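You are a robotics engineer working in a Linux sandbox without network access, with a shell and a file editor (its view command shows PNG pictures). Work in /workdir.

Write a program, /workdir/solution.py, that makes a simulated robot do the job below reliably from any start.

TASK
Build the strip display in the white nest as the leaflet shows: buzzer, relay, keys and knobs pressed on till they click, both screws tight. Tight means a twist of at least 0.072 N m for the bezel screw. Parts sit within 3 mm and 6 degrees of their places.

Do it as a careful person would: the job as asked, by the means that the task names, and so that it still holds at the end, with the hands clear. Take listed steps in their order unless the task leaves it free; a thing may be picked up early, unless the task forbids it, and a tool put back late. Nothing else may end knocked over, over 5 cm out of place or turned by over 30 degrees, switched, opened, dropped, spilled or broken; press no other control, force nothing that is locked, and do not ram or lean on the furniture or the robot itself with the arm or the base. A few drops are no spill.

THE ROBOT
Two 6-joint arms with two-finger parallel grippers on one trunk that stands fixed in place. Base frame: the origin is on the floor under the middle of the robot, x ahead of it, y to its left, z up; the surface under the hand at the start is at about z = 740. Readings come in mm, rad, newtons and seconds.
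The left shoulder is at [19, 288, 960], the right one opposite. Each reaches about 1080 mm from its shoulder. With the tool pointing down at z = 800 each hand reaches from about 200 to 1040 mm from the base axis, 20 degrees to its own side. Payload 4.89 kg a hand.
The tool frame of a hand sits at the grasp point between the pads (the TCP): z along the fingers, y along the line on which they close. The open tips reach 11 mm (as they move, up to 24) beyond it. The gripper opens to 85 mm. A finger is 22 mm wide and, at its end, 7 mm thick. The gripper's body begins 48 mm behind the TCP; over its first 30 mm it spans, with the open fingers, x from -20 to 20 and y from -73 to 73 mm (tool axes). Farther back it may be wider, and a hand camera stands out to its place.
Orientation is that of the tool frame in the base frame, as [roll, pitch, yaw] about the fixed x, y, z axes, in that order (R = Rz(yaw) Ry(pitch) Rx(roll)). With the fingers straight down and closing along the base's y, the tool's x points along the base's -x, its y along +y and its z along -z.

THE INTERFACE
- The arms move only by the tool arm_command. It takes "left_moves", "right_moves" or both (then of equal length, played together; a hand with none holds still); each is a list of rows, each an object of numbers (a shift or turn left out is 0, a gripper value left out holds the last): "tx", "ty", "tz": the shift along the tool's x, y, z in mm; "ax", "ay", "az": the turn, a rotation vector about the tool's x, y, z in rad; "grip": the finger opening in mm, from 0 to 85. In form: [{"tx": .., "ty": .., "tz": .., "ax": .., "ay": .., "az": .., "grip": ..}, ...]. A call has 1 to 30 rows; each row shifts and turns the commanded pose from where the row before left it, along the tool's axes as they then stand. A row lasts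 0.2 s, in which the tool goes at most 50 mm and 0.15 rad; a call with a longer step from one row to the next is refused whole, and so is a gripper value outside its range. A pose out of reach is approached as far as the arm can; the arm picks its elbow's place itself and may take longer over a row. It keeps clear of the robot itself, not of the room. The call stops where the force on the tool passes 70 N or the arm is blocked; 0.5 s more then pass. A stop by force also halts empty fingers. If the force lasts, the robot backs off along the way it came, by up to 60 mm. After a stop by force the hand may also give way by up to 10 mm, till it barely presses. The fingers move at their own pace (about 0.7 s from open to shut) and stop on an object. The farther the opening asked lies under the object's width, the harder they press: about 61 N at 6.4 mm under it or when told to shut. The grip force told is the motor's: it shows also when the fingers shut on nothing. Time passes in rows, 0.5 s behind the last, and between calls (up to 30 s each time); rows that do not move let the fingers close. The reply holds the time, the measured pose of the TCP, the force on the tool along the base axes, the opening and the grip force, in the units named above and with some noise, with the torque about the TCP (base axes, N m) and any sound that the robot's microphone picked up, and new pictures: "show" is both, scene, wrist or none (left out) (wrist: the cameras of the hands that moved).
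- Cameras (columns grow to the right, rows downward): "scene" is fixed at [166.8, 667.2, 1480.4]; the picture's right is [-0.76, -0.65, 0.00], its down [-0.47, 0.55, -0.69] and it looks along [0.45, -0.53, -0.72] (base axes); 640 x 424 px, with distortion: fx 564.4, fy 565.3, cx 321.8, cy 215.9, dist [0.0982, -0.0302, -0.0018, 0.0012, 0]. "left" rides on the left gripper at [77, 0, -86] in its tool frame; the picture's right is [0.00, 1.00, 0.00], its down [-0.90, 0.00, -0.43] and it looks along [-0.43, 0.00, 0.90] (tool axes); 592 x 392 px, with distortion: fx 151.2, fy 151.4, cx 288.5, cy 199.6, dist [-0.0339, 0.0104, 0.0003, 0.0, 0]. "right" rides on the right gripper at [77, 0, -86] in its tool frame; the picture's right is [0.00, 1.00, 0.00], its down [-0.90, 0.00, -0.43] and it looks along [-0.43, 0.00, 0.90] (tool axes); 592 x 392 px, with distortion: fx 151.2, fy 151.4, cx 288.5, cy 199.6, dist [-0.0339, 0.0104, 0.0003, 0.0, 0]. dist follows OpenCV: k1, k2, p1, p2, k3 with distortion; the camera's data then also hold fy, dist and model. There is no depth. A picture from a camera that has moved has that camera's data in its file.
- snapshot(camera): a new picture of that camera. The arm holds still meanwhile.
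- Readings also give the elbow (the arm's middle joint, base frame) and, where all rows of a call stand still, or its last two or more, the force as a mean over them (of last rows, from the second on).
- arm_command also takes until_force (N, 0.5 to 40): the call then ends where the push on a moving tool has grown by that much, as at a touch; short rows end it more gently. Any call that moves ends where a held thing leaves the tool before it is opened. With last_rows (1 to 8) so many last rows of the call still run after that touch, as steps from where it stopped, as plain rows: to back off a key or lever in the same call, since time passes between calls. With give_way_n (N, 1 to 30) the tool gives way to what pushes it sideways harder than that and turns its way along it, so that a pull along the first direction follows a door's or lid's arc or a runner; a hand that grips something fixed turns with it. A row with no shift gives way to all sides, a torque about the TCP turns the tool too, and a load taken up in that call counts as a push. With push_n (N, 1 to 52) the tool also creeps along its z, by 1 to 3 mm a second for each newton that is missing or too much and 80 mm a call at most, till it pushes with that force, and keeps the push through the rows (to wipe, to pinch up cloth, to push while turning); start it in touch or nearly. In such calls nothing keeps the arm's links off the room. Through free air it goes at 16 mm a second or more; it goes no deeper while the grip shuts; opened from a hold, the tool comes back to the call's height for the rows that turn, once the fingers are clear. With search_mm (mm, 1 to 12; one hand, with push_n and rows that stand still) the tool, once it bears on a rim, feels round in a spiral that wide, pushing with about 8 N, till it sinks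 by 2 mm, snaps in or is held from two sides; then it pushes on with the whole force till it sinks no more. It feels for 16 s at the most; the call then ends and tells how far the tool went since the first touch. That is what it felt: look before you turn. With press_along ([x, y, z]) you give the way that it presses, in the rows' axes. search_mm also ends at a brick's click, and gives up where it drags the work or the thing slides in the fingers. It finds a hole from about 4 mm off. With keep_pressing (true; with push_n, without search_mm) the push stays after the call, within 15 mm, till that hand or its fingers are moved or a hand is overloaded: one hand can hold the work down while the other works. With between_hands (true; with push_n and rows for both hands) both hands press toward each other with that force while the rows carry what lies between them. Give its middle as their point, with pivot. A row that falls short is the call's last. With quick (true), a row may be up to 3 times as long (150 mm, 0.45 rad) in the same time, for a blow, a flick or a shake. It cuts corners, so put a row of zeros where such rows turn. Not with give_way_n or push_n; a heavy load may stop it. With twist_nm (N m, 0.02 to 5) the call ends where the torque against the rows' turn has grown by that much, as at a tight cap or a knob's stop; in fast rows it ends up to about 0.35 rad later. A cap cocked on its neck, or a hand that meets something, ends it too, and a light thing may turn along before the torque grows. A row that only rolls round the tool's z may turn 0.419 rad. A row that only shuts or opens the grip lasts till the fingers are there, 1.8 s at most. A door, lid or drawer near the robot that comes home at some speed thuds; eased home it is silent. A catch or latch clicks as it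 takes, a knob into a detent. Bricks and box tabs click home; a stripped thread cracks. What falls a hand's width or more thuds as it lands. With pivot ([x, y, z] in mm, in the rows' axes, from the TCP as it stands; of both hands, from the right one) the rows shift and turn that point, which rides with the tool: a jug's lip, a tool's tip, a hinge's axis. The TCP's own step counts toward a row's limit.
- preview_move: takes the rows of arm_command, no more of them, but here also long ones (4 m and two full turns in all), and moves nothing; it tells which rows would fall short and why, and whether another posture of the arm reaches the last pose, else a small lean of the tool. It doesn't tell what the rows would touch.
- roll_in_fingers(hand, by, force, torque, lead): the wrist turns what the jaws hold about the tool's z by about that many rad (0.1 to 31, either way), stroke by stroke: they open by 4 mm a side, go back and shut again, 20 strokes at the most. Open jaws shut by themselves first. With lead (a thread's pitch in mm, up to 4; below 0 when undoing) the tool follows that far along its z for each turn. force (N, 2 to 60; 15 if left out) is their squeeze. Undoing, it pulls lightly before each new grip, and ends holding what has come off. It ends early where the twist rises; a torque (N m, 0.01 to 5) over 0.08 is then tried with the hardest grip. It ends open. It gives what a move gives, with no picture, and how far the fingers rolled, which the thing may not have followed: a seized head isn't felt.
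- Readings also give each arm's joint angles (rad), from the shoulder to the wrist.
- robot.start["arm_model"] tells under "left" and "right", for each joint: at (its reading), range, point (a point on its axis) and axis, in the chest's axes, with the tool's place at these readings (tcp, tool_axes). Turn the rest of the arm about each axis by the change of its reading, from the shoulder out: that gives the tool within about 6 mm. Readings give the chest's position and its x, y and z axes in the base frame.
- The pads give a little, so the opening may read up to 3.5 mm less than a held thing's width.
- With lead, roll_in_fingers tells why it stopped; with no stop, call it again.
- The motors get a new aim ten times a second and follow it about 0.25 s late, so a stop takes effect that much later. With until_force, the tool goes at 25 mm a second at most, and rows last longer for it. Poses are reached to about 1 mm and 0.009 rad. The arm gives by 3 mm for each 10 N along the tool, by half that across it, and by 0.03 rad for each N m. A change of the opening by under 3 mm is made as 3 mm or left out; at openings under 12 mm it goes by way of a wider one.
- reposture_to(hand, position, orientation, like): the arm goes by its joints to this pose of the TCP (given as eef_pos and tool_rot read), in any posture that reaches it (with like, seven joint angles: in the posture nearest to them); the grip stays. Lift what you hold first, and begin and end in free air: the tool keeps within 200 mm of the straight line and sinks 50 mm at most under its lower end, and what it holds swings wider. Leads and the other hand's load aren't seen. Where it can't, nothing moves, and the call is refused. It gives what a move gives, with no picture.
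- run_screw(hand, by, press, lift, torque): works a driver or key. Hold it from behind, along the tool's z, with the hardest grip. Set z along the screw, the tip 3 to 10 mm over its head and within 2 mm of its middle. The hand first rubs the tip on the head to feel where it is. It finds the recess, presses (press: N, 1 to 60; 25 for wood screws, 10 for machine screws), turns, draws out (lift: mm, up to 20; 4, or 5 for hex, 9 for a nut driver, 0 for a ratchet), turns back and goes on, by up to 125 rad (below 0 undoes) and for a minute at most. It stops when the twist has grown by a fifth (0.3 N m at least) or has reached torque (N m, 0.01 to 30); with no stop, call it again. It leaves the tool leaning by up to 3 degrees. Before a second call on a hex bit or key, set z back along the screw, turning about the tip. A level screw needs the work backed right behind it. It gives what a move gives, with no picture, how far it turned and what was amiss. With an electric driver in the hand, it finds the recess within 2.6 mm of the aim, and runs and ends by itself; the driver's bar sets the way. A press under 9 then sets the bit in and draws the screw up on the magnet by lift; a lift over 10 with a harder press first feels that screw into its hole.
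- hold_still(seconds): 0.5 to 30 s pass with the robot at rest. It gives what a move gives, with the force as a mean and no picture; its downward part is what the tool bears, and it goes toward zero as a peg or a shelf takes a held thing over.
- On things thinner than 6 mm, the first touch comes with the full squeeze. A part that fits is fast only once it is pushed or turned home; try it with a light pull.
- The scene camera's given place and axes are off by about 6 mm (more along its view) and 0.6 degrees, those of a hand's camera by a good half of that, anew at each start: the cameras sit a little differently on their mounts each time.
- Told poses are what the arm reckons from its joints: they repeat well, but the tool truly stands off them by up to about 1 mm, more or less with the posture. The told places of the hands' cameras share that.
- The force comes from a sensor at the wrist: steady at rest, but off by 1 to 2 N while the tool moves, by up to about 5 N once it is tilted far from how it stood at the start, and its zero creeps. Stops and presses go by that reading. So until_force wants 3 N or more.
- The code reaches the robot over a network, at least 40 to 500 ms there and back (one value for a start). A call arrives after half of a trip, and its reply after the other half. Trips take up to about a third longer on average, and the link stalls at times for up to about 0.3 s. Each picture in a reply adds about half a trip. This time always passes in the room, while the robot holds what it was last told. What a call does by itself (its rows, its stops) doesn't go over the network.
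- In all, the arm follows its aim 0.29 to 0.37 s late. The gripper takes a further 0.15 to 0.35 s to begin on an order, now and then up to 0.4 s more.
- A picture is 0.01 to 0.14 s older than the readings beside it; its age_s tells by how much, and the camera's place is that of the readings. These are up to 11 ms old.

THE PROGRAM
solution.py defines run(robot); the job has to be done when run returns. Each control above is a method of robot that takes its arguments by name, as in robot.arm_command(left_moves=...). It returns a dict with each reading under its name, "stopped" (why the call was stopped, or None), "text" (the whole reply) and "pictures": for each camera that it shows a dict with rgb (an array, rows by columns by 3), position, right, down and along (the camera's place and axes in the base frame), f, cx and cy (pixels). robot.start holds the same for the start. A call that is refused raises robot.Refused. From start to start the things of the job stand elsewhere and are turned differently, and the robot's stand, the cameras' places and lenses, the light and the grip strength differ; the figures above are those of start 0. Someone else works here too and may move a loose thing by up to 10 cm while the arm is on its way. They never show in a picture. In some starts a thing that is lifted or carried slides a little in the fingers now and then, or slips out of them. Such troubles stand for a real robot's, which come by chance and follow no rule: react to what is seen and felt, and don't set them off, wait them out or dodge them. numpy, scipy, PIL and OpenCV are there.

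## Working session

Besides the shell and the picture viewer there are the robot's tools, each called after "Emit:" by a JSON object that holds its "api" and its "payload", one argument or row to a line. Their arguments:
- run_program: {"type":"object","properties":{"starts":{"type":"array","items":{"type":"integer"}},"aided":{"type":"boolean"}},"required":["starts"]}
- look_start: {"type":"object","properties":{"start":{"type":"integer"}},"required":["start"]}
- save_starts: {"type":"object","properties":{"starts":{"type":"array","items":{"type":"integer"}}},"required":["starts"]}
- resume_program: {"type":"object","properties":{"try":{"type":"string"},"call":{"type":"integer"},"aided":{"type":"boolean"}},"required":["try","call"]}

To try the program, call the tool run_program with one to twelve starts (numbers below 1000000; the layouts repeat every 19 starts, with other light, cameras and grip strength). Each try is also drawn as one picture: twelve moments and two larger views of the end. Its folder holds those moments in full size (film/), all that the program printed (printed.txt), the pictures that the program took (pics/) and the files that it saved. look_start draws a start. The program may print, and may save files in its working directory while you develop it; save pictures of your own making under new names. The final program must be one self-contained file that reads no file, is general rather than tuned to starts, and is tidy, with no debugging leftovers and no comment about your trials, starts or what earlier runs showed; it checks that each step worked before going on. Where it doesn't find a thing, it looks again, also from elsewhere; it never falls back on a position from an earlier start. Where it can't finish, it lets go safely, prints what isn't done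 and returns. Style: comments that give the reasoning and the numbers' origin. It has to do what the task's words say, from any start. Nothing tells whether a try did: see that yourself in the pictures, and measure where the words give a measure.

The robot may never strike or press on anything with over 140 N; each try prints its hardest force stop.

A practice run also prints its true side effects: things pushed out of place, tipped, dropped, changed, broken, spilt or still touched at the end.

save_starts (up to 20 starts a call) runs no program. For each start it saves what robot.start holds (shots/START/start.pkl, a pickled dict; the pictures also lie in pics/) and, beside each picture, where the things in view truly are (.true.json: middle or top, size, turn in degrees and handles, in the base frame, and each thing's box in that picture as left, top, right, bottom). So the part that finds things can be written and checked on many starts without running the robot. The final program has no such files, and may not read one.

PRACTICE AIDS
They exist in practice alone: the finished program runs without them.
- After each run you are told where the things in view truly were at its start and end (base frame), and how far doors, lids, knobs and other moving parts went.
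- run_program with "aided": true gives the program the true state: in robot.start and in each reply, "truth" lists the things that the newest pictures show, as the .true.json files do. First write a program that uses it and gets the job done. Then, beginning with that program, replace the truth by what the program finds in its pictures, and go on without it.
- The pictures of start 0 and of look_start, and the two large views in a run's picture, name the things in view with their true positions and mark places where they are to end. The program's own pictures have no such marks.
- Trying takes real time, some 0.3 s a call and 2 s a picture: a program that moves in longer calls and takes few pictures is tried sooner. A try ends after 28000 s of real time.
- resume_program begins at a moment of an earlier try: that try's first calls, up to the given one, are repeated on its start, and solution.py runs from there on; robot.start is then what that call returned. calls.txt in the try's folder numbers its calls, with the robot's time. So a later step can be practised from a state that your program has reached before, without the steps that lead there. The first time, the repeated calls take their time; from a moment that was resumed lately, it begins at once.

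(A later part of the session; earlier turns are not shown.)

```bash
cd /workdir && cat dev/s7_job.py
```

```text
# ----------------------------------------------------------------------------------------------
# The job
# ----------------------------------------------------------------------------------------------

@dataclass
class Seat:
    kind: str
    base: str               # what it is placed by
    pose: np.ndarray        # in the base's axes
    entry: float            # off its line, it first meets something this far above its seat
    snaps: bool = False
    part: Thing = None      # once it is put on
    clicked: bool = False   # for a screw: the driver's clutch has clicked on it

    @property
    def name(self):
        return f"the {self.kind} at {self.pose[0, 3]:.0f}, {self.pose[1, 3]:.0f} mm from the strip's middle"


TIGHT = 0.072


def leaflet_seats():
    """The parts' seats in the leaflet's order.

    The white key comes last of the keys, or the fingers would find no room for the others. A screw is let go with
    its tip 3 mm into its boss, and slides on down to the thread."""
    return [
        Seat("housing", "nest", at(z=NEST_TOP), 5), Seat("board", "housing", at(z=8.7), 19.5),
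        Seat("buzzer", "board", at(BUZZER_PEG, 0, 2), 5.5, True), Seat("relay", "board", at(RELAY_PEG, 0, 2), 5, True),
        *(Seat(key, "board", at(x, y, 4.3), 6.5, True) for key, (x, y) in SWITCHES.items()),
        *(Seat("spacer", "housing", at(x, y, 10.7), 17.5) for x, y in PINS),
        Seat("screen", "housing", at(SCREEN_X, 0, 22), 6), Seat("bezel", "housing", at(z=8.2), 35),
        *(Seat("screw", "bezel", at(x, 0, 18.8), 6) for x in (-SCREW_X, SCREW_X)),
        *(Seat("knob", "bezel", at(x, 0, 25.4), 9.6, True) for x in (-SHAFT_X, SHAFT_X)),
    ]


class Job(Hands):
    def __init__(self, robot):
        super().__init__(robot)
        self.work_views = []        # the last pictures of the work as it should be
        self.driver_rest = None     # how the driver stood in its block

    def survey(self):
        """Finds the table and the things on it, and calibrates both hands."""
        views = []
        for arm in self.arms:
            arm.aim, arm.offset = shifted(arm.aim, arm.offset), np.zeros(3)
        for arm in self.arms:       # the tallest thing, the leaflet, ends 265 mm above the table
            arm.move(at(*arm.aim[:2, 3], max(arm.aim[2, 3], 1045)) @ DOWN, grip=85)
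            arm.move(arm.home)
        for arm in self.arms:
            for x, y in ((700, 400), (700, 130), (430, 130), (430, 420)):
                arm.move(at(x, arm.sign * y, 1045) @ DOWN, look=True)
                views.append(arm.view)
            arm.move(arm.home)
        self.map_room(views)
        for arm in self.arms[::-1]:
            self.calibrate(arm, first=arm is self.arms[1])
        nest = self.room.built[0]
        self.map_room(views, nest)

    def map_room(self, views, nest=None):
        room = self.room
        room.outline, room.large, room.small, room.built = find_table(views), [], [], [nest] if nest else []
        for kind in LARGE:
            if not room.get(kind):
                room.find_large(kind, views)
        for kind in LARGE:
            if not room.get(kind) and not self.search(kind, np.array([560, 0, TABLE])) and kind in ("nest", "block"):
                raise Stuck(f"the {kind} isn't found")
        if not nest:
            room.built = [room.get("nest")]
            room.large.remove(room.built[0])
        for view in views:
            room.see(view)
        log("room", [(t.kind, *t.middle[:2].round().tolist()) for t in room.things])

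    def calibrate(self, arm, first):
        """Finds how the camera sits on the hand, from five pictures of the empty nest and a touch on it.

        The first arm places the nest; what the other sees differently becomes that arm's offset."""
        nest = self.room.built[0]
        yaw = heading(nest.pose[:3, 0])
        views = []
        for along, turn, height in ((-80, 1, 150), (80, 1, 150), (40, 0, 150), (0, 1, 215), (-40, 2, 150)):
            yaws = yaw + turn * PI / 2 + np.array([0, -0.3, 0.3])
            for share in (1, 0):
                with suppress(NoWay):
                    views.append(self.look_at(apply(nest.pose, (share * along, 0, 14)), height, [arm], yaws, leans=(0,)))
                    break
        self.go(arm, nest.pose @ at(z=NEST_TOP + 8 + tip_length(0), yaw=PI / 2) @ DOWN, gap=0)
        if not arm.feel_down(14, 5) or len(views) < 3:
            raise Trouble("the nest can't be felt and seen")
        low = arm.pose[2, 3] - tip_length(0) - NEST_TOP - TABLE

        def scene(values, guess):
            mount, pose = guess @ frame(values[:3], values[3:6]), shifted(nest.pose, (*values[6:8], low))
            return [(view, nest.shape, inv(view.tool @ mount) @ pose @ at(yaw=values[8]), [(view.hand, inv(mount))])
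                    for view in views]

        # A camera sits up to 10 mm off along its view: too far for one fit to be sure of the right edges.
        guesses = [TOLD_MOUNT @ at(z=z) for z in (0, -7, 7)]
        fits = [fit(partial(scene, guess=guess), [4, 4, 4, 0.01, 0.01, 0.01, 10, 10, 0.05], (12, 12, 8, 8, 5, 3, 2, 1.5))
                for guess in guesses]
        found, guess = max(zip(fits, guesses), key=lambda pair: pair[0].share)
        log("calibration", arm.side, found.values[:3], 1000 * found.values[3:6], found.values[6:], low, found.share, len(views))
        if found.share < 0.85:
            arm.rise(30)
            raise Trouble("the nest's edges don't fit its pictures")
        arm.mount = guess @ frame(found.values[:3], found.values[3:6])
        if first:
            nest.pose = shifted(nest.pose, (*found.values[6:8], 0)) @ at(yaw=found.values[8])
        arm.offset = np.r_[(0, 0) if first else found.values[6:8], low]
        arm.aim = shifted(arm.aim, -arm.offset)
        arm.rise(30)

    def sight_work(self, view):
        """Places the work anew by a picture. Gives whether enough of it shows.

        It has a millimetre of play in the nest. Each fit starts from the middle of that, so errors don't add up."""
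        nest, *work = self.room.built
        centring = nest.pose @ at(z=NEST_TOP) @ inv(work[0].pose) if work else np.eye(4)
        work = work or [nest]
        before = [thing.pose for thing in work]
        for thing in work:
            thing.pose = centring @ thing.pose
        motion, found = align([thing for thing in work if thing.kind in LARGE], [view], self.room.things,
                              on_plane(1, 0.008), (3, 2, 1.5, 1.5))
        motion[2, 3] = 0
        log("  work", found.values[:3], round(1000 * found.values[5], 1), round(found.share, 2), found.count)
        shows = found.share > 0.4 and found.count > 60 and size(found.values[:2]) < 3
        for thing, pose in zip(work, before):
            thing.pose = motion @ thing.pose if shows else pose
        return shows

    def sight_load(self, arm):
        """Places a large load anew in the fingers. The pads fix it sideways; it may slide down and swing."""
        best, best_score = None, 0.62
        pads = arm.pose @ at(z=tip_length(arm.gap) - 4)
        for swing, slide in product((0, -0.08, 0.08, -0.16, 0.16), (0, 4, 8, 12)):
            thing = Thing(arm.load.kind, raised(pads @ pitched(swing) @ inv(pads) @ arm.load.pose, -slide))
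            motion, found = align([thing], [arm.view], [], (1.5, 0.5, 2, 0.005, 0.03, 0.02), (3, 2.5, 1.5, 1.5), arm.pose)
            # Of two poses that fit about as well, the one that has moved less between the pads is the likelier.
            moved = inv(pads) @ motion @ thing.pose @ inv(arm.load.pose) @ pads
            score = found.share - 0.02 * abs(moved[0, 3]) - 0.003 * abs(moved[2, 3]) - 0.5 * abs(moved[0, 2])
            if score > best_score + 0.03:
                log("  load", thing.kind, swing, slide, moved[:3, 3], 1000 * rotvec(moved), round(found.share, 2), found.count)
                best, best_score = motion @ thing.pose, score
            if best_score > 0.88:
                break
        if best is None:
            raise Trouble(f"the {arm.load.kind} has slid in the fingers")
        arm.load.pose, arm.hold = best, inv(arm.pose) @ best

    def lower_into(self, arm, seat, local):
        """Brings the load down onto its seat, at that pose in the base's axes. Feels for it where it sticks."""
        base, large, screw = self.room.get(seat.base), arm.load.radius > 20, seat.kind == "screw"

        def over(height):
            return raised(base.pose @ local @ inv(arm.hold), seat.entry + height)

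        def stands_high():
            return arm.load.pose[2, 3] - (base.pose @ local)[2, 3] > (3 if seat.snaps else 1.2 if screw else 2)

        if large:
            # A large part hides the work, so that is looked at from beside it.
            side = base.pose[:3, 1] * np.sign((arm.load.middle - base.middle) @ base.pose[:3, 1])
            for shift in (80 * side, -80 * side):
                with suppress(NoWay):
                    self.go(arm, shifted(over(13), shift), look=True)
                    self.sight_work(arm.view)
                    self.sight_load(arm)
                    break
        for _ in range(2):
            self.go(arm, over(13), look=True)
            if large:
                self.sight_load(arm)
            if not self.sight_work(arm.view) and not large:
                raise Trouble("the work doesn't show as it should")
            if screw:
                # Held by its head, a screw swings over when its tip is dragged: it is lifted from spot to spot.
                # A millimetre below its seat, the pads would meet the bezel.
                for shift in sorted(grid((0, 0), 2, 1, 0).reshape(-1, 3), key=size)[:21]:
                    arm.move(shifted(over(4), shift), 4)
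                    arm.feel_down(seat.entry + 4, 5)
                    log("  at", (inv(base.pose @ local) @ arm.load.pose)[:3, 3], arm.force)
                    if not stands_high():
                        return
            else:
                arm.move(over(7), 4)
                arm.feel_down(seat.entry + 8.5, 8 if large else 6)
                log("  at", (inv(base.pose @ local) @ arm.load.pose)[:3, 3], arm.force)
                if stands_high() and large:
                    arm.push(10)
                    log("  at", (inv(base.pose @ local) @ arm.load.pose)[:3, 3], arm.force)
                if stands_high():
                    arm.push(10, search_mm=3)
                    log("  searched", (inv(base.pose @ local) @ arm.load.pose)[:3, 3])
                if seat.snaps and not arm.clicked and not stands_high():
                    arm.push(0.75 * arm.squeeze)        # pushed harder than it is gripped, a part slides in the fingers
                if (seat.snaps and arm.clicked) or not stands_high():
                    return
            arm.rise(over(13)[2, 3] - arm.aim[2, 3], 8)
        raise Trouble(f"the {seat.kind} doesn't go onto its seat")

    def press_home(self, arm, thing):
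        """Presses on a part's top with the shut finger tips, which can't slip as a grip does."""
        grip = Grip(pinch(0, thing.shape.bounds[1][2] + 1), 0, 0)
        poses = [thing.pose @ turn for turn in turns_of("knob")]
        cost, roll = self.costs(arm, grip, poses, thing)
        tool = poses[np.argmin(np.minimum(cost, 20) + 0.12 * abs(roll - arm.posture(arm.aim[None])[2]))] @ grip.hold
        self.go(arm, raised(tool, 8), gap=0)
        arm.feel_down(11)
        for force in (30, 50):      # push fits take 45 N at most
            if not arm.clicked:
                arm.push(force, 8)
        log("  pressed", arm.clicked, arm.pose[2, 3] - tool[2, 3] + 1, arm.force)
        arm.withdraw()

    def look_over_work(self):
        """Two pictures of the whole work, from above its two halves."""
        nest = self.room.built[0]
        yaws = heading(nest.pose[:3, 1]) + np.array([0, PI, -0.4, 0.4, PI - 0.4, PI + 0.4])
        ends = sorted((apply(nest.pose, (x, 0, 30)) for x in (-55, 55)), key=lambda end: size(end - self.arm.aim[:3, 3]))
        return [self.look_at(end, 175, yaws=yaws) for end in ends]

    def check_work(self, views):
        """No hand may come near work that has left its nest. In it, three quarters of its edges show, or more."""
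        work = [thing for thing in self.room.built[1:] if thing.kind in LARGE]
        found = align(work, views, self.room.things, on_plane(1, 0.008), (3, 2, 1.5, 1.5))[1]
        log("  check", round(found.share, 2))
        if found.share < 0.55:
            raise Trouble("the work doesn't lie in its nest as it should")

    def sits(self, thing, views):
        """Whether the pictures show a part where it was put."""
        if thing.radius < 20:
            self.sight_work(min(views, key=lambda view: size(view.eye - thing.middle)))
        motion, found = align([thing], views, self.room.things, (1.5, 1.5, 1.5, 0.03, 0.01, 0.02), axes=thing.pose)
        moved = apply(motion, thing.middle) - thing.middle
        log("  inspect", thing.kind, moved, 1000 * found.values[3:], round(found.share, 2), found.count)
        if thing.radius < 20:
            return found.share > 0.55 and size(moved) < 3
        if found.share < 0.7 or size(apply(motion, thing.corners) - thing.corners).max() > 3.5:
            return False
        thing.pose = shifted(thing.pose, (*moved[:2], 0)) @ at(yaw=found.values[5])
        return True

    def put_on(self, seat):
        base = self.room.get(seat.base)
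        plan = self.fetch(seat.kind, [base.pose @ seat.pose @ turn for turn in turns_of(seat.kind)])
        arm, local = plan.arm, inv(base.pose) @ plan.goal
        arm.sounds = ""
        self.lower_into(arm, seat, local)
        seat.part = self.release(arm, plan.grip.gap)
        seat.part.pose = base.pose @ local @ at(z=-5 * (seat.kind == "screw"))
        self.room.built.append(seat.part)
        arm.withdraw()

    def install(self, seat):
        """Puts a part on and checks it. Called again after a trouble, it goes on from where it was."""
        if seat.part is None:
            self.put_on(seat)
        if seat.snaps and not seat.clicked:
            if not self.arm.clicked:
                self.press_home(self.arm, seat.part)
            seat.clicked = self.arm.clicked
        views = self.look_over_work()
        if not (self.sits(seat.part, views) and not seat.snaps or seat.clicked):
            self.room.forget(seat.part)
            self.arm.lost, seat.part = seat.part, None
            raise Trouble(f"the {seat.kind} doesn't sit as it should")
        self.check_work(views)
        self.work_views = views
        for view in views:
            self.notice(view)

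    def take_driver(self, holes):
        """Picks up the electric driver with a hand that can take it to these holes."""
        block, driver = self.room.get("block"), self.room.get("driver")
        view = self.look_at(driver.middle + (0, 0, 110), 340, self.arms[::-1], back=(60,))
        block.pose, quality = place_again(block, view, self.room.things)
        log("  block", block.pose[:3, 3], quality)
        if quality < 0.6:
            self.search("block", block.middle)
            raise Trouble("the tool block isn't where it was")
        driver.pose = at(*apply(block.pose, (-DRIVER_X, 0, DRIVER_TIP)), heading(driver.pose[:3, 0]))
        driver.pose, quality = place_again(driver, view, self.room.things)
        log("  driver", driver.pose[:3, 3], quality)
        grips = [Grip(plain_grips(driver)[0].hold, 42, 62)]
        plans = [[self.choose(driver, grips, [hole @ turn for turn in turns_of("knob")], arms=[arm]) for hole in holes]
                 for arm in self.arms]
        if not any(map(all, plans)):
            raise Stuck("no hand can take the driver to the screws")
        self.take(driver, min(filter(all, plans), key=lambda both: sum(plan.cost for plan in both))[0])
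        self.driver_rest = at(-DRIVER_X, yaw=round(heading((inv(block.pose) @ driver.pose)[:3, 0]) / PI) * PI)

    def aim_driver(self, arm, place, height):
        """Takes the driver, upright, to that height over a place, and places it anew in the fingers."""
        grip, poses = Grip(inv(arm.hold), 42, 42), [at(*place) @ turn for turn in turns_of("knob")]
        cost, roll = self.costs(arm, grip, [raised(pose, height) for pose in poses], arm.load)
        pose = poses[np.argmin(np.minimum(cost, 20) + abs(roll - arm.posture(arm.aim[None])[2]) + abs(roll) / 2)]
        self.go(arm, raised(pose, height) @ inv(arm.hold), look=True)
        self.sight_load(arm)
        return pose

    def drive(self, arm, screw):
        """Drives a screw in till the driver's clutch clicks. Gives whether it is tight.

        The twist that stays on the bit is at most what the clutch let through, and it fades. Where it doesn't
        prove the screw tight, the clutch has to click a second time."""
        head, clicks = apply(screw.pose, (0, 0, 20)), 0
        for shift in (0, 0, 2, -2):        # the tip's place is least sure toward the camera
            pose = self.aim_driver(arm, head, 16)
            arm.move(raised(pose, 5 - 5 * clicks) @ inv(arm.hold) @ at(shift), 4)
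            slack, arm.sounds = arm.twist(), ""
            # The clutch lets go at about 0.09 N m; the limit given lies above that, and only guards the thread.
            arm.take(self.robot.run_screw(hand=arm.side, by=60, press=10, lift=4, torque=0.12))
            arm.resume()
            loaded = arm.moment[2]
            # The bit goes 3.5 mm into the head, and the screw 5 mm down.
            clicks += arm.clicked and arm.load.pose[2, 3] < head[2] - 6
            log("  screw", arm.reply["stopped"], arm.sounds, slack, loaded, arm.force, arm.load.pose[:3, 3] - head, arm.reply["clock"])
            # The twist jams the bit in the head, and it would lift the work: turn back first.
            for _ in range(3):
                if arm.moment[2] - slack > 0.03:
                    arm.move(arm.aim @ at(yaw=-0.009))
                    arm.rest(3)
            arm.rise(10, 1.5)
            twist = loaded - (slack + arm.twist()) / 2      # the sensor's zero creeps
            log("  twist", twist, arm.moment[2], arm.force)
            arm.rise(15, 5)
            if clicks >= (1 if twist >= TIGHT else 2):
                print(f"A screw is tight: the clutch has clicked, and {twist:.3f} N m stayed on the bit.")
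                return True
        return False

    def put_driver_back(self, arm):
        """Stands the driver in its hole in the block again, turned as it was."""
        block = self.room.get("block")

        def over(height):
            return raised(block.pose @ self.driver_rest, height) @ inv(arm.hold)

        self.go(arm, over(84), look=True)
        self.sight_load(arm)
        block.pose, quality = place_again(block, arm.view, self.room.things)
        log("  block", block.pose[:3, 3], quality)
        arm.move(over(76), 4)
        if arm.feel_down(12):
            log("  on block", (inv(block.pose) @ arm.load.pose)[:3, 3])
            arm.push(6, search_mm=4)
        for _ in range(3):      # the shaft rubs in its hole, and that may end a move early
            if not arm.move(over(DRIVER_TIP + 6), 4, until_force=8):
                break
        arm.feel_down(10)
        log("  driver back", (inv(block.pose) @ arm.load.pose)[:3, 3], arm.force)
        if arm.load.pose[2, 3] > TABLE + DRIVER_TIP + 12:
            arm.rise(over(84)[2, 3] - arm.aim[2, 3], 8)
            raise Trouble("the driver doesn't go into its hole")
        self.room.add(self.release(arm, 62))

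    def tighten(self, seats):
        loose = [seat for seat in seats if seat.kind == "screw" and not seat.clicked]
        if loose:
            self.take_driver([raised(seat.part.pose, 28) for seat in loose])
            for seat in loose:
                seat.clicked = self.drive(self.arm, seat.part)
                seat.part.pose = raised(seat.part.pose, -5 * seat.clicked)
            self.put_driver_back(self.arm)
        if not all(seat.clicked for seat in loose):
            raise Trouble("a screw isn't tight")

    def recover(self, lost):
        """Finds a part that has gone astray. A small one that lies on the work is taken off it."""
        def on_table():
            return sum(thing.kind == lost.kind and not thing.hemmed for thing in self.room.small)

        if lost.radius > 20:
            return self.find_again(lost.kind, lost.middle)
        nest = self.room.built[0]
        self.room.small = [thing for thing in self.room.small if not thing.on_work]
        before = on_table()
        self.notice(self.look_at(lost.middle, 220))
        if on_table() <= before and nest.distance(np.r_[lost.middle[:2], TABLE][None])[0] < 150:
            pairs = []
            for view in self.work_views:
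                self.go(view.arm, view.tool, 85, look=True)
                pairs.append((view, view.arm.view))
            stray = find_stray(lost.kind, pairs, nest)
            if stray and stray.on_work:
                log("  stray", stray.middle, stray.pose[:3, 2])
                self.room.add(stray)
                self.move_aside(stray)

    def let_go(self, arm):
        """Empties a hand: the driver goes back into its block, a part down on a free place."""
        arm.rise(20, 10)
        if arm.load.kind == "driver":
            return self.put_driver_back(arm)
        thing = arm.load
        grip = Grip(inv(arm.hold), arm.gap, arm.gap + 10)
        goals = self.table_goals(thing, thing.upright and thing.kind != "screw")
        order = np.argsort(self.costs(arm, grip, goals, thing)[0] + self.jitter(len(goals)))
        clear = (k for k in order[:12] if self.room.route(arm, raised(goals[k] @ inv(arm.hold), 14), arm.gap))
        self.set_down(arm, goals[next(clear, order[0])], grip.gap)

    def attempt(self, step, *arguments):
        """Does a step. After a trouble, it first sets things right and then tries again."""
        for arm in self.arms:
            arm.mishaps = 0
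        for self.troubles in range(10):
            try:
                for arm in self.arms:
                    if arm.load:
                        self.let_go(arm)
                    if arm.lost:
                        self.recover(arm.lost)
                        arm.lost = None
                return step(*arguments)
            except Trouble as trouble:
                print(f"Again, since {trouble}.")
        raise Stuck("it went wrong ten times")


def run(robot):
    job, seats = Job(robot), leaflet_seats()
    steps = [("the survey", job.survey)] + [(seat.name, job.install, seat) for seat in seats]
    steps.insert(-2, ("tightening the screws", job.tighten, seats))     # before the two knobs
    try:
        while steps:
            log("STEP", steps[0][0], job.arm.reply["clock"])
            job.attempt(*steps[0][1:])
            steps.pop(0)
        print("The strip display is built.")
    except (Stuck, robot.Refused) as why:
        print(f"Stopped, since {why}. Not done: {steps[0][0]}, and the {len(steps) - 1} steps after it.")
    try:
        job.attempt(lambda: job.go(job.arm, job.arm.home, gap=85))
    except (Stuck, robot.Refused) as why:
        print(f"The hand isn't clear, since {why}.")
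```

```bash
cd /workdir && cat dev/s3_find.py
```

```text
# ----------------------------------------------------------------------------------------------
# Finding things in pictures
# ----------------------------------------------------------------------------------------------

# The large things, in the order in which they are sought: the height, length and width of the face that
# shows from above, and its tint (the screen's glass mirrors the lamps, so it has none).
LARGE = {
    "nest": (12, 299, 95, WHITE), "block": (70, 190, 70, None), "leaflet": (0, 30, 418, WHITE),
    "bezel": (25, 248, 58, BLACK), "board": (2, 208, 43, GREEN), "housing": (10, 242, 50, GREY),
    "holder": (13, 90, 40, WHITE), "screen": (8, 114, 43, None),
}

# Coloured spots that tell one end of a thing from the other.
MARKS = {
    "nest": [((-128.5, 0, 12), ORANGE)], "housing": [((-127.5, 0, 8), ORANGE)],
    "board": [((50, 12, 5), RED), ((50, -12, 5), BLUE)],
    "block": [((-DRIVER_X, 0, z), RED) for z in (125, 170, 220)] + [((DRIVER_X, 0, z), YELLOW) for z in (125, 180)],
}


def bareness(tint):
    """1 on the bare table, also in a shadow, and 0 on anything else."""
    return np.exp(-(size(tint[..., 1:]) / 0.14) ** 2 - (np.minimum(tint[..., 0] + 0.3, 0) / 0.3) ** 2)


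def likeness(tint, colour):
    return np.exp(-size((tint - colour) / (0.45, 0.25, 0.2)) ** 2)


def shows_colour(tint, colour):
    """1 where the tint has that strong hue, however light or dark; 0 on grey and on other hues."""
    hue, wanted = (tint - GREY)[..., 1:], unit(np.subtract(colour, GREY)[1:])
    return np.clip(hue @ wanted / 0.35 - 0.2, 0, 1) * np.clip((unit(hue) @ wanted - 0.85) / 0.1, 0, 1) * (bareness(tint) < 0.3)


def find_table(views):
    """The table's outline, as half planes (nx, ny, d): nx x + ny y < d on the table."""
    points = grid((620, 0), (450, 700), 3, TABLE)
    tint, seen = plan_view(views, points)
    labels, count = ndimage.label(ndimage.binary_opening(seen & (bareness(tint) > 0.45), iterations=4))
    if not count:
        raise Trouble("the table isn't seen")
    bare = points[labels == np.bincount(labels[labels > 0]).argmax()][:, :2]
    corners = cv2.approxPolyDP(cv2.convexHull(bare.astype(np.float32)), 5, True)[:, 0]
    normals = unit(np.roll(corners, -1, 0) - corners) @ np.array([[0, -1], [1, 0]])
    return np.c_[normals, (normals * corners).sum(1)]


def inward(outline, points):
    """How far inside the table's outline these points lie."""
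    return (outline[:, 2] - np.asarray(points)[..., :2] @ outline[:, :2].T).min(-1)


def best_places(layers, cells, period):
    """The best few (score, row, column, yaw) for a pattern. layers: maps that are to be high, each with the
    function that says where, given points in the pattern's axes. cells: the maps' grid round the origin."""
    best, best_yaw = np.zeros(layers[0][0].shape, np.float32), np.zeros(layers[0][0].shape)
    for yaw in np.arange(0, period, 0.07):
        score, turned = 1, apply(at(yaw=-yaw), cells)[..., :2]
        for values, where in layers:
            mask = where(turned).astype(np.float32)
            score = score * cv2.filter2D(values.astype(np.float32), -1, mask / mask.sum(), borderType=cv2.BORDER_CONSTANT)
        best_yaw[score > best] = yaw
        best = np.maximum(best, score)
    peaks = np.argwhere((best == ndimage.maximum_filter(best, 15)) & (best > max(0.06, 0.6 * best.max())))
    return sorted(((best[i, j], i, j, best_yaw[i, j]) for i, j in peaks), reverse=True)[:3]


def marks_match(thing, views):
    """How well the thing's coloured spots show where they should, from 0 to 1."""
    spots = [(apply(thing.pose, [point]), colour) for point, colour in MARKS.get(thing.kind, ())]
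    found = [shows_colour(view.tint_at(p)[0], colour) for view in views for p, colour in spots if view.shows(p)[0]]
    return np.mean(found) if found else 0.0


def find_large(kind, views, known, outline, middle=(620, 0), half=(420, 680)):
    """The large thing of that kind, standing on the table in that area; None if it isn't there."""
    height, length, width, colour = LARGE[kind]
    points = grid(middle, half, 4, TABLE + height)
    tint, seen = plan_view(views, points, known)
    bare, depth = bareness(tint), inward(outline, points)
    filled = (1 - bare) * (1 if colour is None else 0.3 + 0.7 * likeness(tint, colour))

    def outside(p):     # of the leaflet, only the foot of the face counts
        return (np.abs(p - (length / 2 if kind == "leaflet" else 0, 0)) - (length / 2, width / 2)).max(-1)

    def ring(p):
        return (np.abs(outside(p) - 9) < 5) & (p[..., 0] < (length if kind == "leaflet" else np.inf))

    layers = [(np.where(depth < -10, 0, np.where(seen, filled, 0.2)), lambda p: outside(p) < -1),
              (np.where(seen & (depth > 0), bare, 0.7), ring)]
    if kind == "block":
        # Only where a driver stands does its colour show at every height.
        levels = [plan_view(views, grid(middle, half, 4, TABLE + z))[0] for z in (125, 155, 185)]
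        red, yellow = (np.mean([shows_colour(level, c) for level in levels], 0) for c in (RED, YELLOW))
        layers[1:] = [(red, lambda p: size(p + (DRIVER_X, 0)) < 20), (yellow, lambda p: size(p - (DRIVER_X, 0)) < 15)]
    cells = grid((0, 0), 4 * (math.hypot(length, width) // 8 + 6), 4, 0)
    best, best_score = None, 0.9
    for match, i, j, yaw in best_places(layers, cells, 2 * PI if kind in ("leaflet", "block") else PI):
        near = sorted(views, key=lambda view: size(view.eye[:2] - points[i, j, :2]))[:3]
        for turn in (0, PI) if kind in ("nest", "bezel", "board", "housing") else (0,):
            thing = Thing(kind, at(*points[i, j, :2], TABLE, yaw + turn))
            motion, found = align([thing], near, known, on_plane(6, 0.06), (5, 3, 2, 1.5))
            thing.pose = motion @ thing.pose
            thing.pose[2, 3] = TABLE
            score = match + found.share + 0.5 * marks_match(thing, near)
            taken = any(other.radius > 20 and other.distance(thing.middle[None])[0] < 3 for other in known)
            if score > best_score and found.count > 30 and not taken:
                best, best_score = thing, score
    return best


def find_fallen(last, views, known):
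    """A large part near where it was last, also where it rests askew on other things; None if it isn't there."""
    kind, chance = last.kind, np.random.default_rng(0)
    height, length, width, colour = LARGE[kind]
    tall = [thing for thing in known if thing.kind in ("block", "driver", "leaflet")]
    cells = grid((0, 0), 4 * (math.hypot(length, width) // 8 + 6), 4, 0)

    def outside(p):
        return (np.abs(p) - (length / 2, width / 2)).max(-1)

    def laid_on(pose, reaches):
        thing = Thing(kind, pose)
        motion, found = align([thing], views, known, (6, 6, 8, 0.15, 0.08, 0.06), reaches, pose)
        thing.pose = motion @ pose
        # Edges that other things hide can't speak against a pose, so the more are hidden, the less it counts.
        shown = min(1, found.count / len(views) / len(thing.shape.points)) * (pose[2, 3] > TABLE - 5)
        return found.share * shown ** 0.4 + 0.3 * marks_match(thing, views), thing

    poses = [last.pose]
    for lift in range(5, 60, 10):       # the work is 55 mm high
        points = grid(last.middle, 280, 4, TABLE + height + lift)
        tint, seen = plan_view(views, points, tall)
        maps = [np.where(seen, likeness(tint, colour or GLASS) * (1 - bareness(tint)), 0.2)]
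        if lift < 10:       # glare may hide its colour, but it shows on the table all the same
            tint, seen = plan_view(views, points, known)
            maps.append(np.where(seen, 1 - bareness(tint), 0.3))
        for like in maps:
            layers = [(like, lambda p: outside(p) < -1), (1 - like, lambda p: np.abs(outside(p) - 9) < 5)]
            poses += [at(*points[i, j, :2], TABLE + lift, yaw) for _, i, j, yaw in best_places(layers, cells, PI)]
    fits = [laid_on(pose, (8, 6, 4, 3, 2, 1.5)) for pose in poses]
    # Near the right place a wrong slope or the wrong end fits fairly too: the best fits are shaken and laid on anew.
    for shake in np.linspace(1.5, 0.4, 200):
        fits.sort(key=lambda pair: -pair[0])
        pose = fits[int(chance.exponential(3 * shake)) % len(fits)][1].pose @ at(yaw=PI * (chance.random() < 0.3))
        fit = laid_on(pose @ frame(*shake * chance.normal(0, ((10, 3, 4), (0.2, 0.02, 0.02)))), (4, 2.5, 1.5, 1.5))
        twins = [pair for pair in fits if size(pair[1].corners - fit[1].corners).max() < 4]
        fits = [pair for pair in fits if pair not in twins] + [max(twins + [fit], key=lambda pair: pair[0])]
    score, best = max(fits, key=lambda pair: pair[0])
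    log("   fallen", best.middle, best.pose[2, :2], round(score, 2))
    SC.append(score) if 'SC' in globals() else 0
    best = best if score > 0.7 else None
    if best and best.corners[:, 2].max() < TABLE + best.shape.bounds[1][2] + 3.5:
        best.pose = at(*best.pose[:2, 3], TABLE, heading(best.pose[:3, 0]))       # it lies flat on the table
    return best


def find_stray(kind, pairs, nest):
    """A small part that has fallen on the nest or the work, or None. pairs: two pairs of pictures, each from one
    place, from before and after the fall. What has changed in both is the part's outline from two sides."""
    def changed(pair, points):
        before, after = pair
        return size((after.tint_at(points) - before.tint_at(points)) * (1, 1.5, 1.5))

    # Thin lines are left out: they show where the work has shifted a little.
    points = np.array([apply(nest.pose, grid((0, 0), (160, 56), 1, z)) for z in range(15, 60, 3)])
    both = ndimage.grey_opening(np.min([changed(pair, points) for pair in pairs], 0), (1, 3, 3))
    both = ndimage.gaussian_filter(np.minimum(both, 0.5), (1, 3, 3))
    seed = points[np.unravel_index(both.argmax(), both.shape)]
    log("   stray", seed, both.max())
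    if both.max() < 0.1:
        return None
    around, shape = grid(seed, 24, 1, seed[2]).reshape(-1, 3), SHAPES[kind]
    outlines = [(after.on_level(around, TABLE), after.eye, np.clip(changed((before, after), around) / 0.15 - 1, 0, 1))
                for before, after in pairs]

    def misfit(pose):
        back = inv(pose)
        return sum(((shape.hides(apply(back, ends), apply(back, eye), 0.4) - mask) ** 2).sum() for ends, eye, mask in outlines)

    def refined(pose):
        pose = shifted(pose, seed - Thing(kind, pose).middle)
        shift = optimize.minimize(lambda shift: misfit(shifted(pose, shift)), np.zeros(3), method="Nelder-Mead", options={
            "initial_simplex": np.vstack([np.zeros(3), 3 * np.eye(3)]), "xatol": 0.3, "fatol": 2}).x
        return shifted(pose, shift)

    yaws = np.arange(0, 2 * PI if kind == "screw" else PI, PI / 12)
    poses = [at(yaw=yaw) for yaw in (yaws if kind == "relay" else [0])] + [at(yaw=yaw) @ LYING[kind] for yaw in yaws]
    return Thing(kind, min(map(refined, poses), key=misfit))


@dataclass
class Spot:
    """A patch on the table that isn't the table's colour."""
    place: np.ndarray
    yaw: float
    length: float
    width: float
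    tint: np.ndarray
    cut: float          # the share of its rim that borders on something hidden

    @property
    def kind(self):
        """What small part it looks like, if any. The limits lie half way between the parts' tints and sizes."""
        light, warm, green = self.tint
        if self.length > 38 or (green > 0.15 and warm < 0.55):
            return None
        if warm < -0.25:
            return "blue key"
        if green < -0.18 and warm > 0.3:
            return "red key"
        if warm > 0.42 - 0.3 * min(light, 0):
            return "relay" if green > 0.12 * warm else "spacer"
        if self.width > max(16.5, 0.82 * self.length):
            return "knob"
        if light < -0.55 and self.width > max(6, 0.45 * self.length):
            return "buzzer"
        if light > -0.2 and warm > 0.19 and self.width > 9.5:
            return "white key"
        return "screw" if warm > 0.05 and self.length < 28 else None

    @property
    def strange(self):
        """Too large for a small part, and no shadow."""
        return self.length > 38 and self.width > 14 and size(self.tint[1:]) > 0.15


def hull_of(bare):
    """The table is convex, so the hull of its bare part leaves out the floor beyond its edge."""
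    corners = cv2.convexHull(np.argwhere(bare)[:, ::-1].astype(np.int32))
    return cv2.fillConvexPoly(np.zeros(bare.shape, np.uint8), corners, 1) > 0


def find_spots(view, known, outline):
    """The patches that a picture shows beside the known things, strongest colour first."""
    height = view.eye[2] - TABLE
    step = height / 170                                     # about a pixel
    points = grid(view.eye, 1.2 * height, step, TABLE + 5)  # half way up a small part
    tint, seen = plan_view([view], points)
    seen[seen] = view.shows(view.on_level(points[seen], TABLE), known, 1 + 1.5 * step)
    smooth = cv2.GaussianBlur(tint, (0, 0), 0.8)
    # A thing differs from the table in hue (1 for a grey one), or is darker than any shadow.
    strength = np.maximum(size(smooth[..., 1:]) / GREY[1], -2 * smooth[..., 0] - 0.9)
    bare = ndimage.binary_opening(seen & (strength < 0.3) & (inward(outline, points) > -10), iterations=2)
    if bare.sum() < 100:
        return []
    free = seen & ndimage.binary_erosion(hull_of(bare))
    border = ~ndimage.binary_erosion(seen)
    peaks = free & (strength == ndimage.maximum_filter(np.where(free, strength, 0), 5)) & (strength > 0.22)
    hue, spots = unit(smooth[..., 1:]), []

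    def spread_from(seed, where):
        labels, _ = ndimage.label(free & where)
        return ndimage.binary_fill_holes(labels == labels[seed])

    for seed in sorted(map(tuple, np.argwhere(peaks)), key=lambda seed: -strength[seed]):
        if not free[seed]:
            continue
        patch = spread_from(seed, strength > 0.5 * min(strength[seed], 0.9))
        if size(smooth[seed][1:]) > 0.45:
            # A coloured thing ends where its own hue does. A mere dot of colour is the black buzzer's brass.
            coloured = spread_from(seed, (hue @ hue[seed] > 0.85) & (strength > 0.5 * strength[seed]))
            if coloured.sum() * step ** 2 > 60 or np.median(smooth[patch, 0]) > -0.6:
                patch = coloured
        area, inner = patch.sum() * step ** 2, ndimage.distance_transform_edt(patch)
        free &= ~ndimage.binary_dilation(patch, iterations=4)       # colours bleed by a few pixels
        if area > 20 and inner.max() > 1.2:
            xy = points[patch][:, :2]
            spread, axes = np.linalg.eigh(np.cov(xy.T))
            spots.append(Spot(xy.mean(0), heading(axes[:, 1]), math.sqrt(12 * spread[1]), (2 * inner.max() - 1) * step,
                              np.median(tint[inner > 0.3 * inner.max()], 0), border[inner == 1].mean()))
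    return spots


def place_screw(view, spot, covers):
    """A lying screw's pose near that spot, and how well it fits (0 to 1).

    Its bright steel has no steady edges, so its outline is laid on how much of the table's blue is covered."""
    square = grid(spot, 25, 0.5, TABLE + 3.8)
    tint = view.tint_at(square)
    blue = np.exp(tint[..., 0]) * (1 - tint[..., 1] / GREY[1])
    covered = np.clip((0.65 - blue) / 0.4, 0, 1)        # a shadow takes a third of the blue at most
    seen = view.shows(view.on_level(square.reshape(-1, 3), TABLE), covers, 1.5).reshape(blue.shape)
    bare = ndimage.binary_opening((covered < 0.2) & (bareness(tint) > 0.4) | ~seen, iterations=3)
    table = hull_of(bare) if bare.any() else bare
    beyond = 0.5 * ndimage.distance_transform_edt(~table)
    points, covered = square[seen & table], covered[seen & table]
    xy = points[:, :2]
    near = covered * (size(xy - spot[:2]) < 14)
    if near.sum() < 20:
        return at(*spot[:2], TABLE) @ LYING["screw"], 0.0

    def outline_of(values):
        """The lens blurs the head's corners off: it shows as an oval of 7 x 8.4 mm."""
        along, across = apply(inv(at(*values[:2], 0, values[2])), points)[:, :2].T
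        head = 3.8 * (np.hypot((along + 0.8) / 3.5, across / 4.2) - 1)
        return np.clip(0.5 - np.minimum(head, np.maximum(abs(along + 9) - 9, abs(across) - 2)) / 1.2, 0, 1)

    def misfit(values):
        """The shank may overhang the table's edge, but not the heavy head."""
        overhang = ndimage.map_coordinates(beyond, (values[:2, None] - square[0, 0, :2, None]) / 0.5, order=1, mode="nearest")
        return ((outline_of(values) - covered) ** 2).sum() + 100 * overhang[0]

    def refined(yaw):
        first = np.r_[middle + 6 * np.array([math.cos(yaw), math.sin(yaw)]), yaw]
        return optimize.minimize(misfit, first, method="Nelder-Mead", options={
            "initial_simplex": first + np.vstack([np.zeros(3), np.diag([1.5, 1.5, 0.15])]), "xatol": 0.01, "fatol": 0.1})

    middle = near @ xy / near.sum()
    longest = heading(np.linalg.eigh(np.cov(xy.T, aweights=near))[1][:, 1])
    best = min(refined(longest), refined(longest + PI), key=lambda result: result.fun).x
    model, close = outline_of(best), size(xy - best[:2] + 7 * np.array([math.cos(best[2]), math.sin(best[2])])) < 15
    overlap = np.minimum(model, covered)[close].sum() / (np.maximum(model, covered)[close].sum() + 1)
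    return at(*best[:2], TABLE, best[2]) @ LYING["screw"], overlap


def place_again(thing, view, covers):
    """Lays a thing that rests on the table on a new picture. Gives its pose and how well it fits (0 to 1)."""
    covers = [cover for cover in covers if cover is not thing]
    if thing.kind == "screw":
        return place_screw(view, thing.middle, covers)
    motion, found = align([thing], [view], covers, on_plane(2, 0.1 if thing.radius < 20 else 0.03))
    pose = motion @ thing.pose
    pose[2, 3] = thing.pose[2, 3]
    return pose, found.share * min(1, found.count / 20)


def postures(kind, place, yaw):
    """The ways in which a small part may rest with its middle there, the likelier ones first."""
    yaws = yaw + np.arange(0, PI, PI / 6)
    upright = [at(*place[:2], TABLE, a) for a in (yaws if kind == "relay" else [0])]
    lying = [at(*place[:2], TABLE, a) @ LYING[kind] for a in ([yaw] if kind in (*SWITCHES, "screw") else yaws)]
    return lying if kind == "screw" else lying + upright if kind in SWITCHES else upright + lying
```

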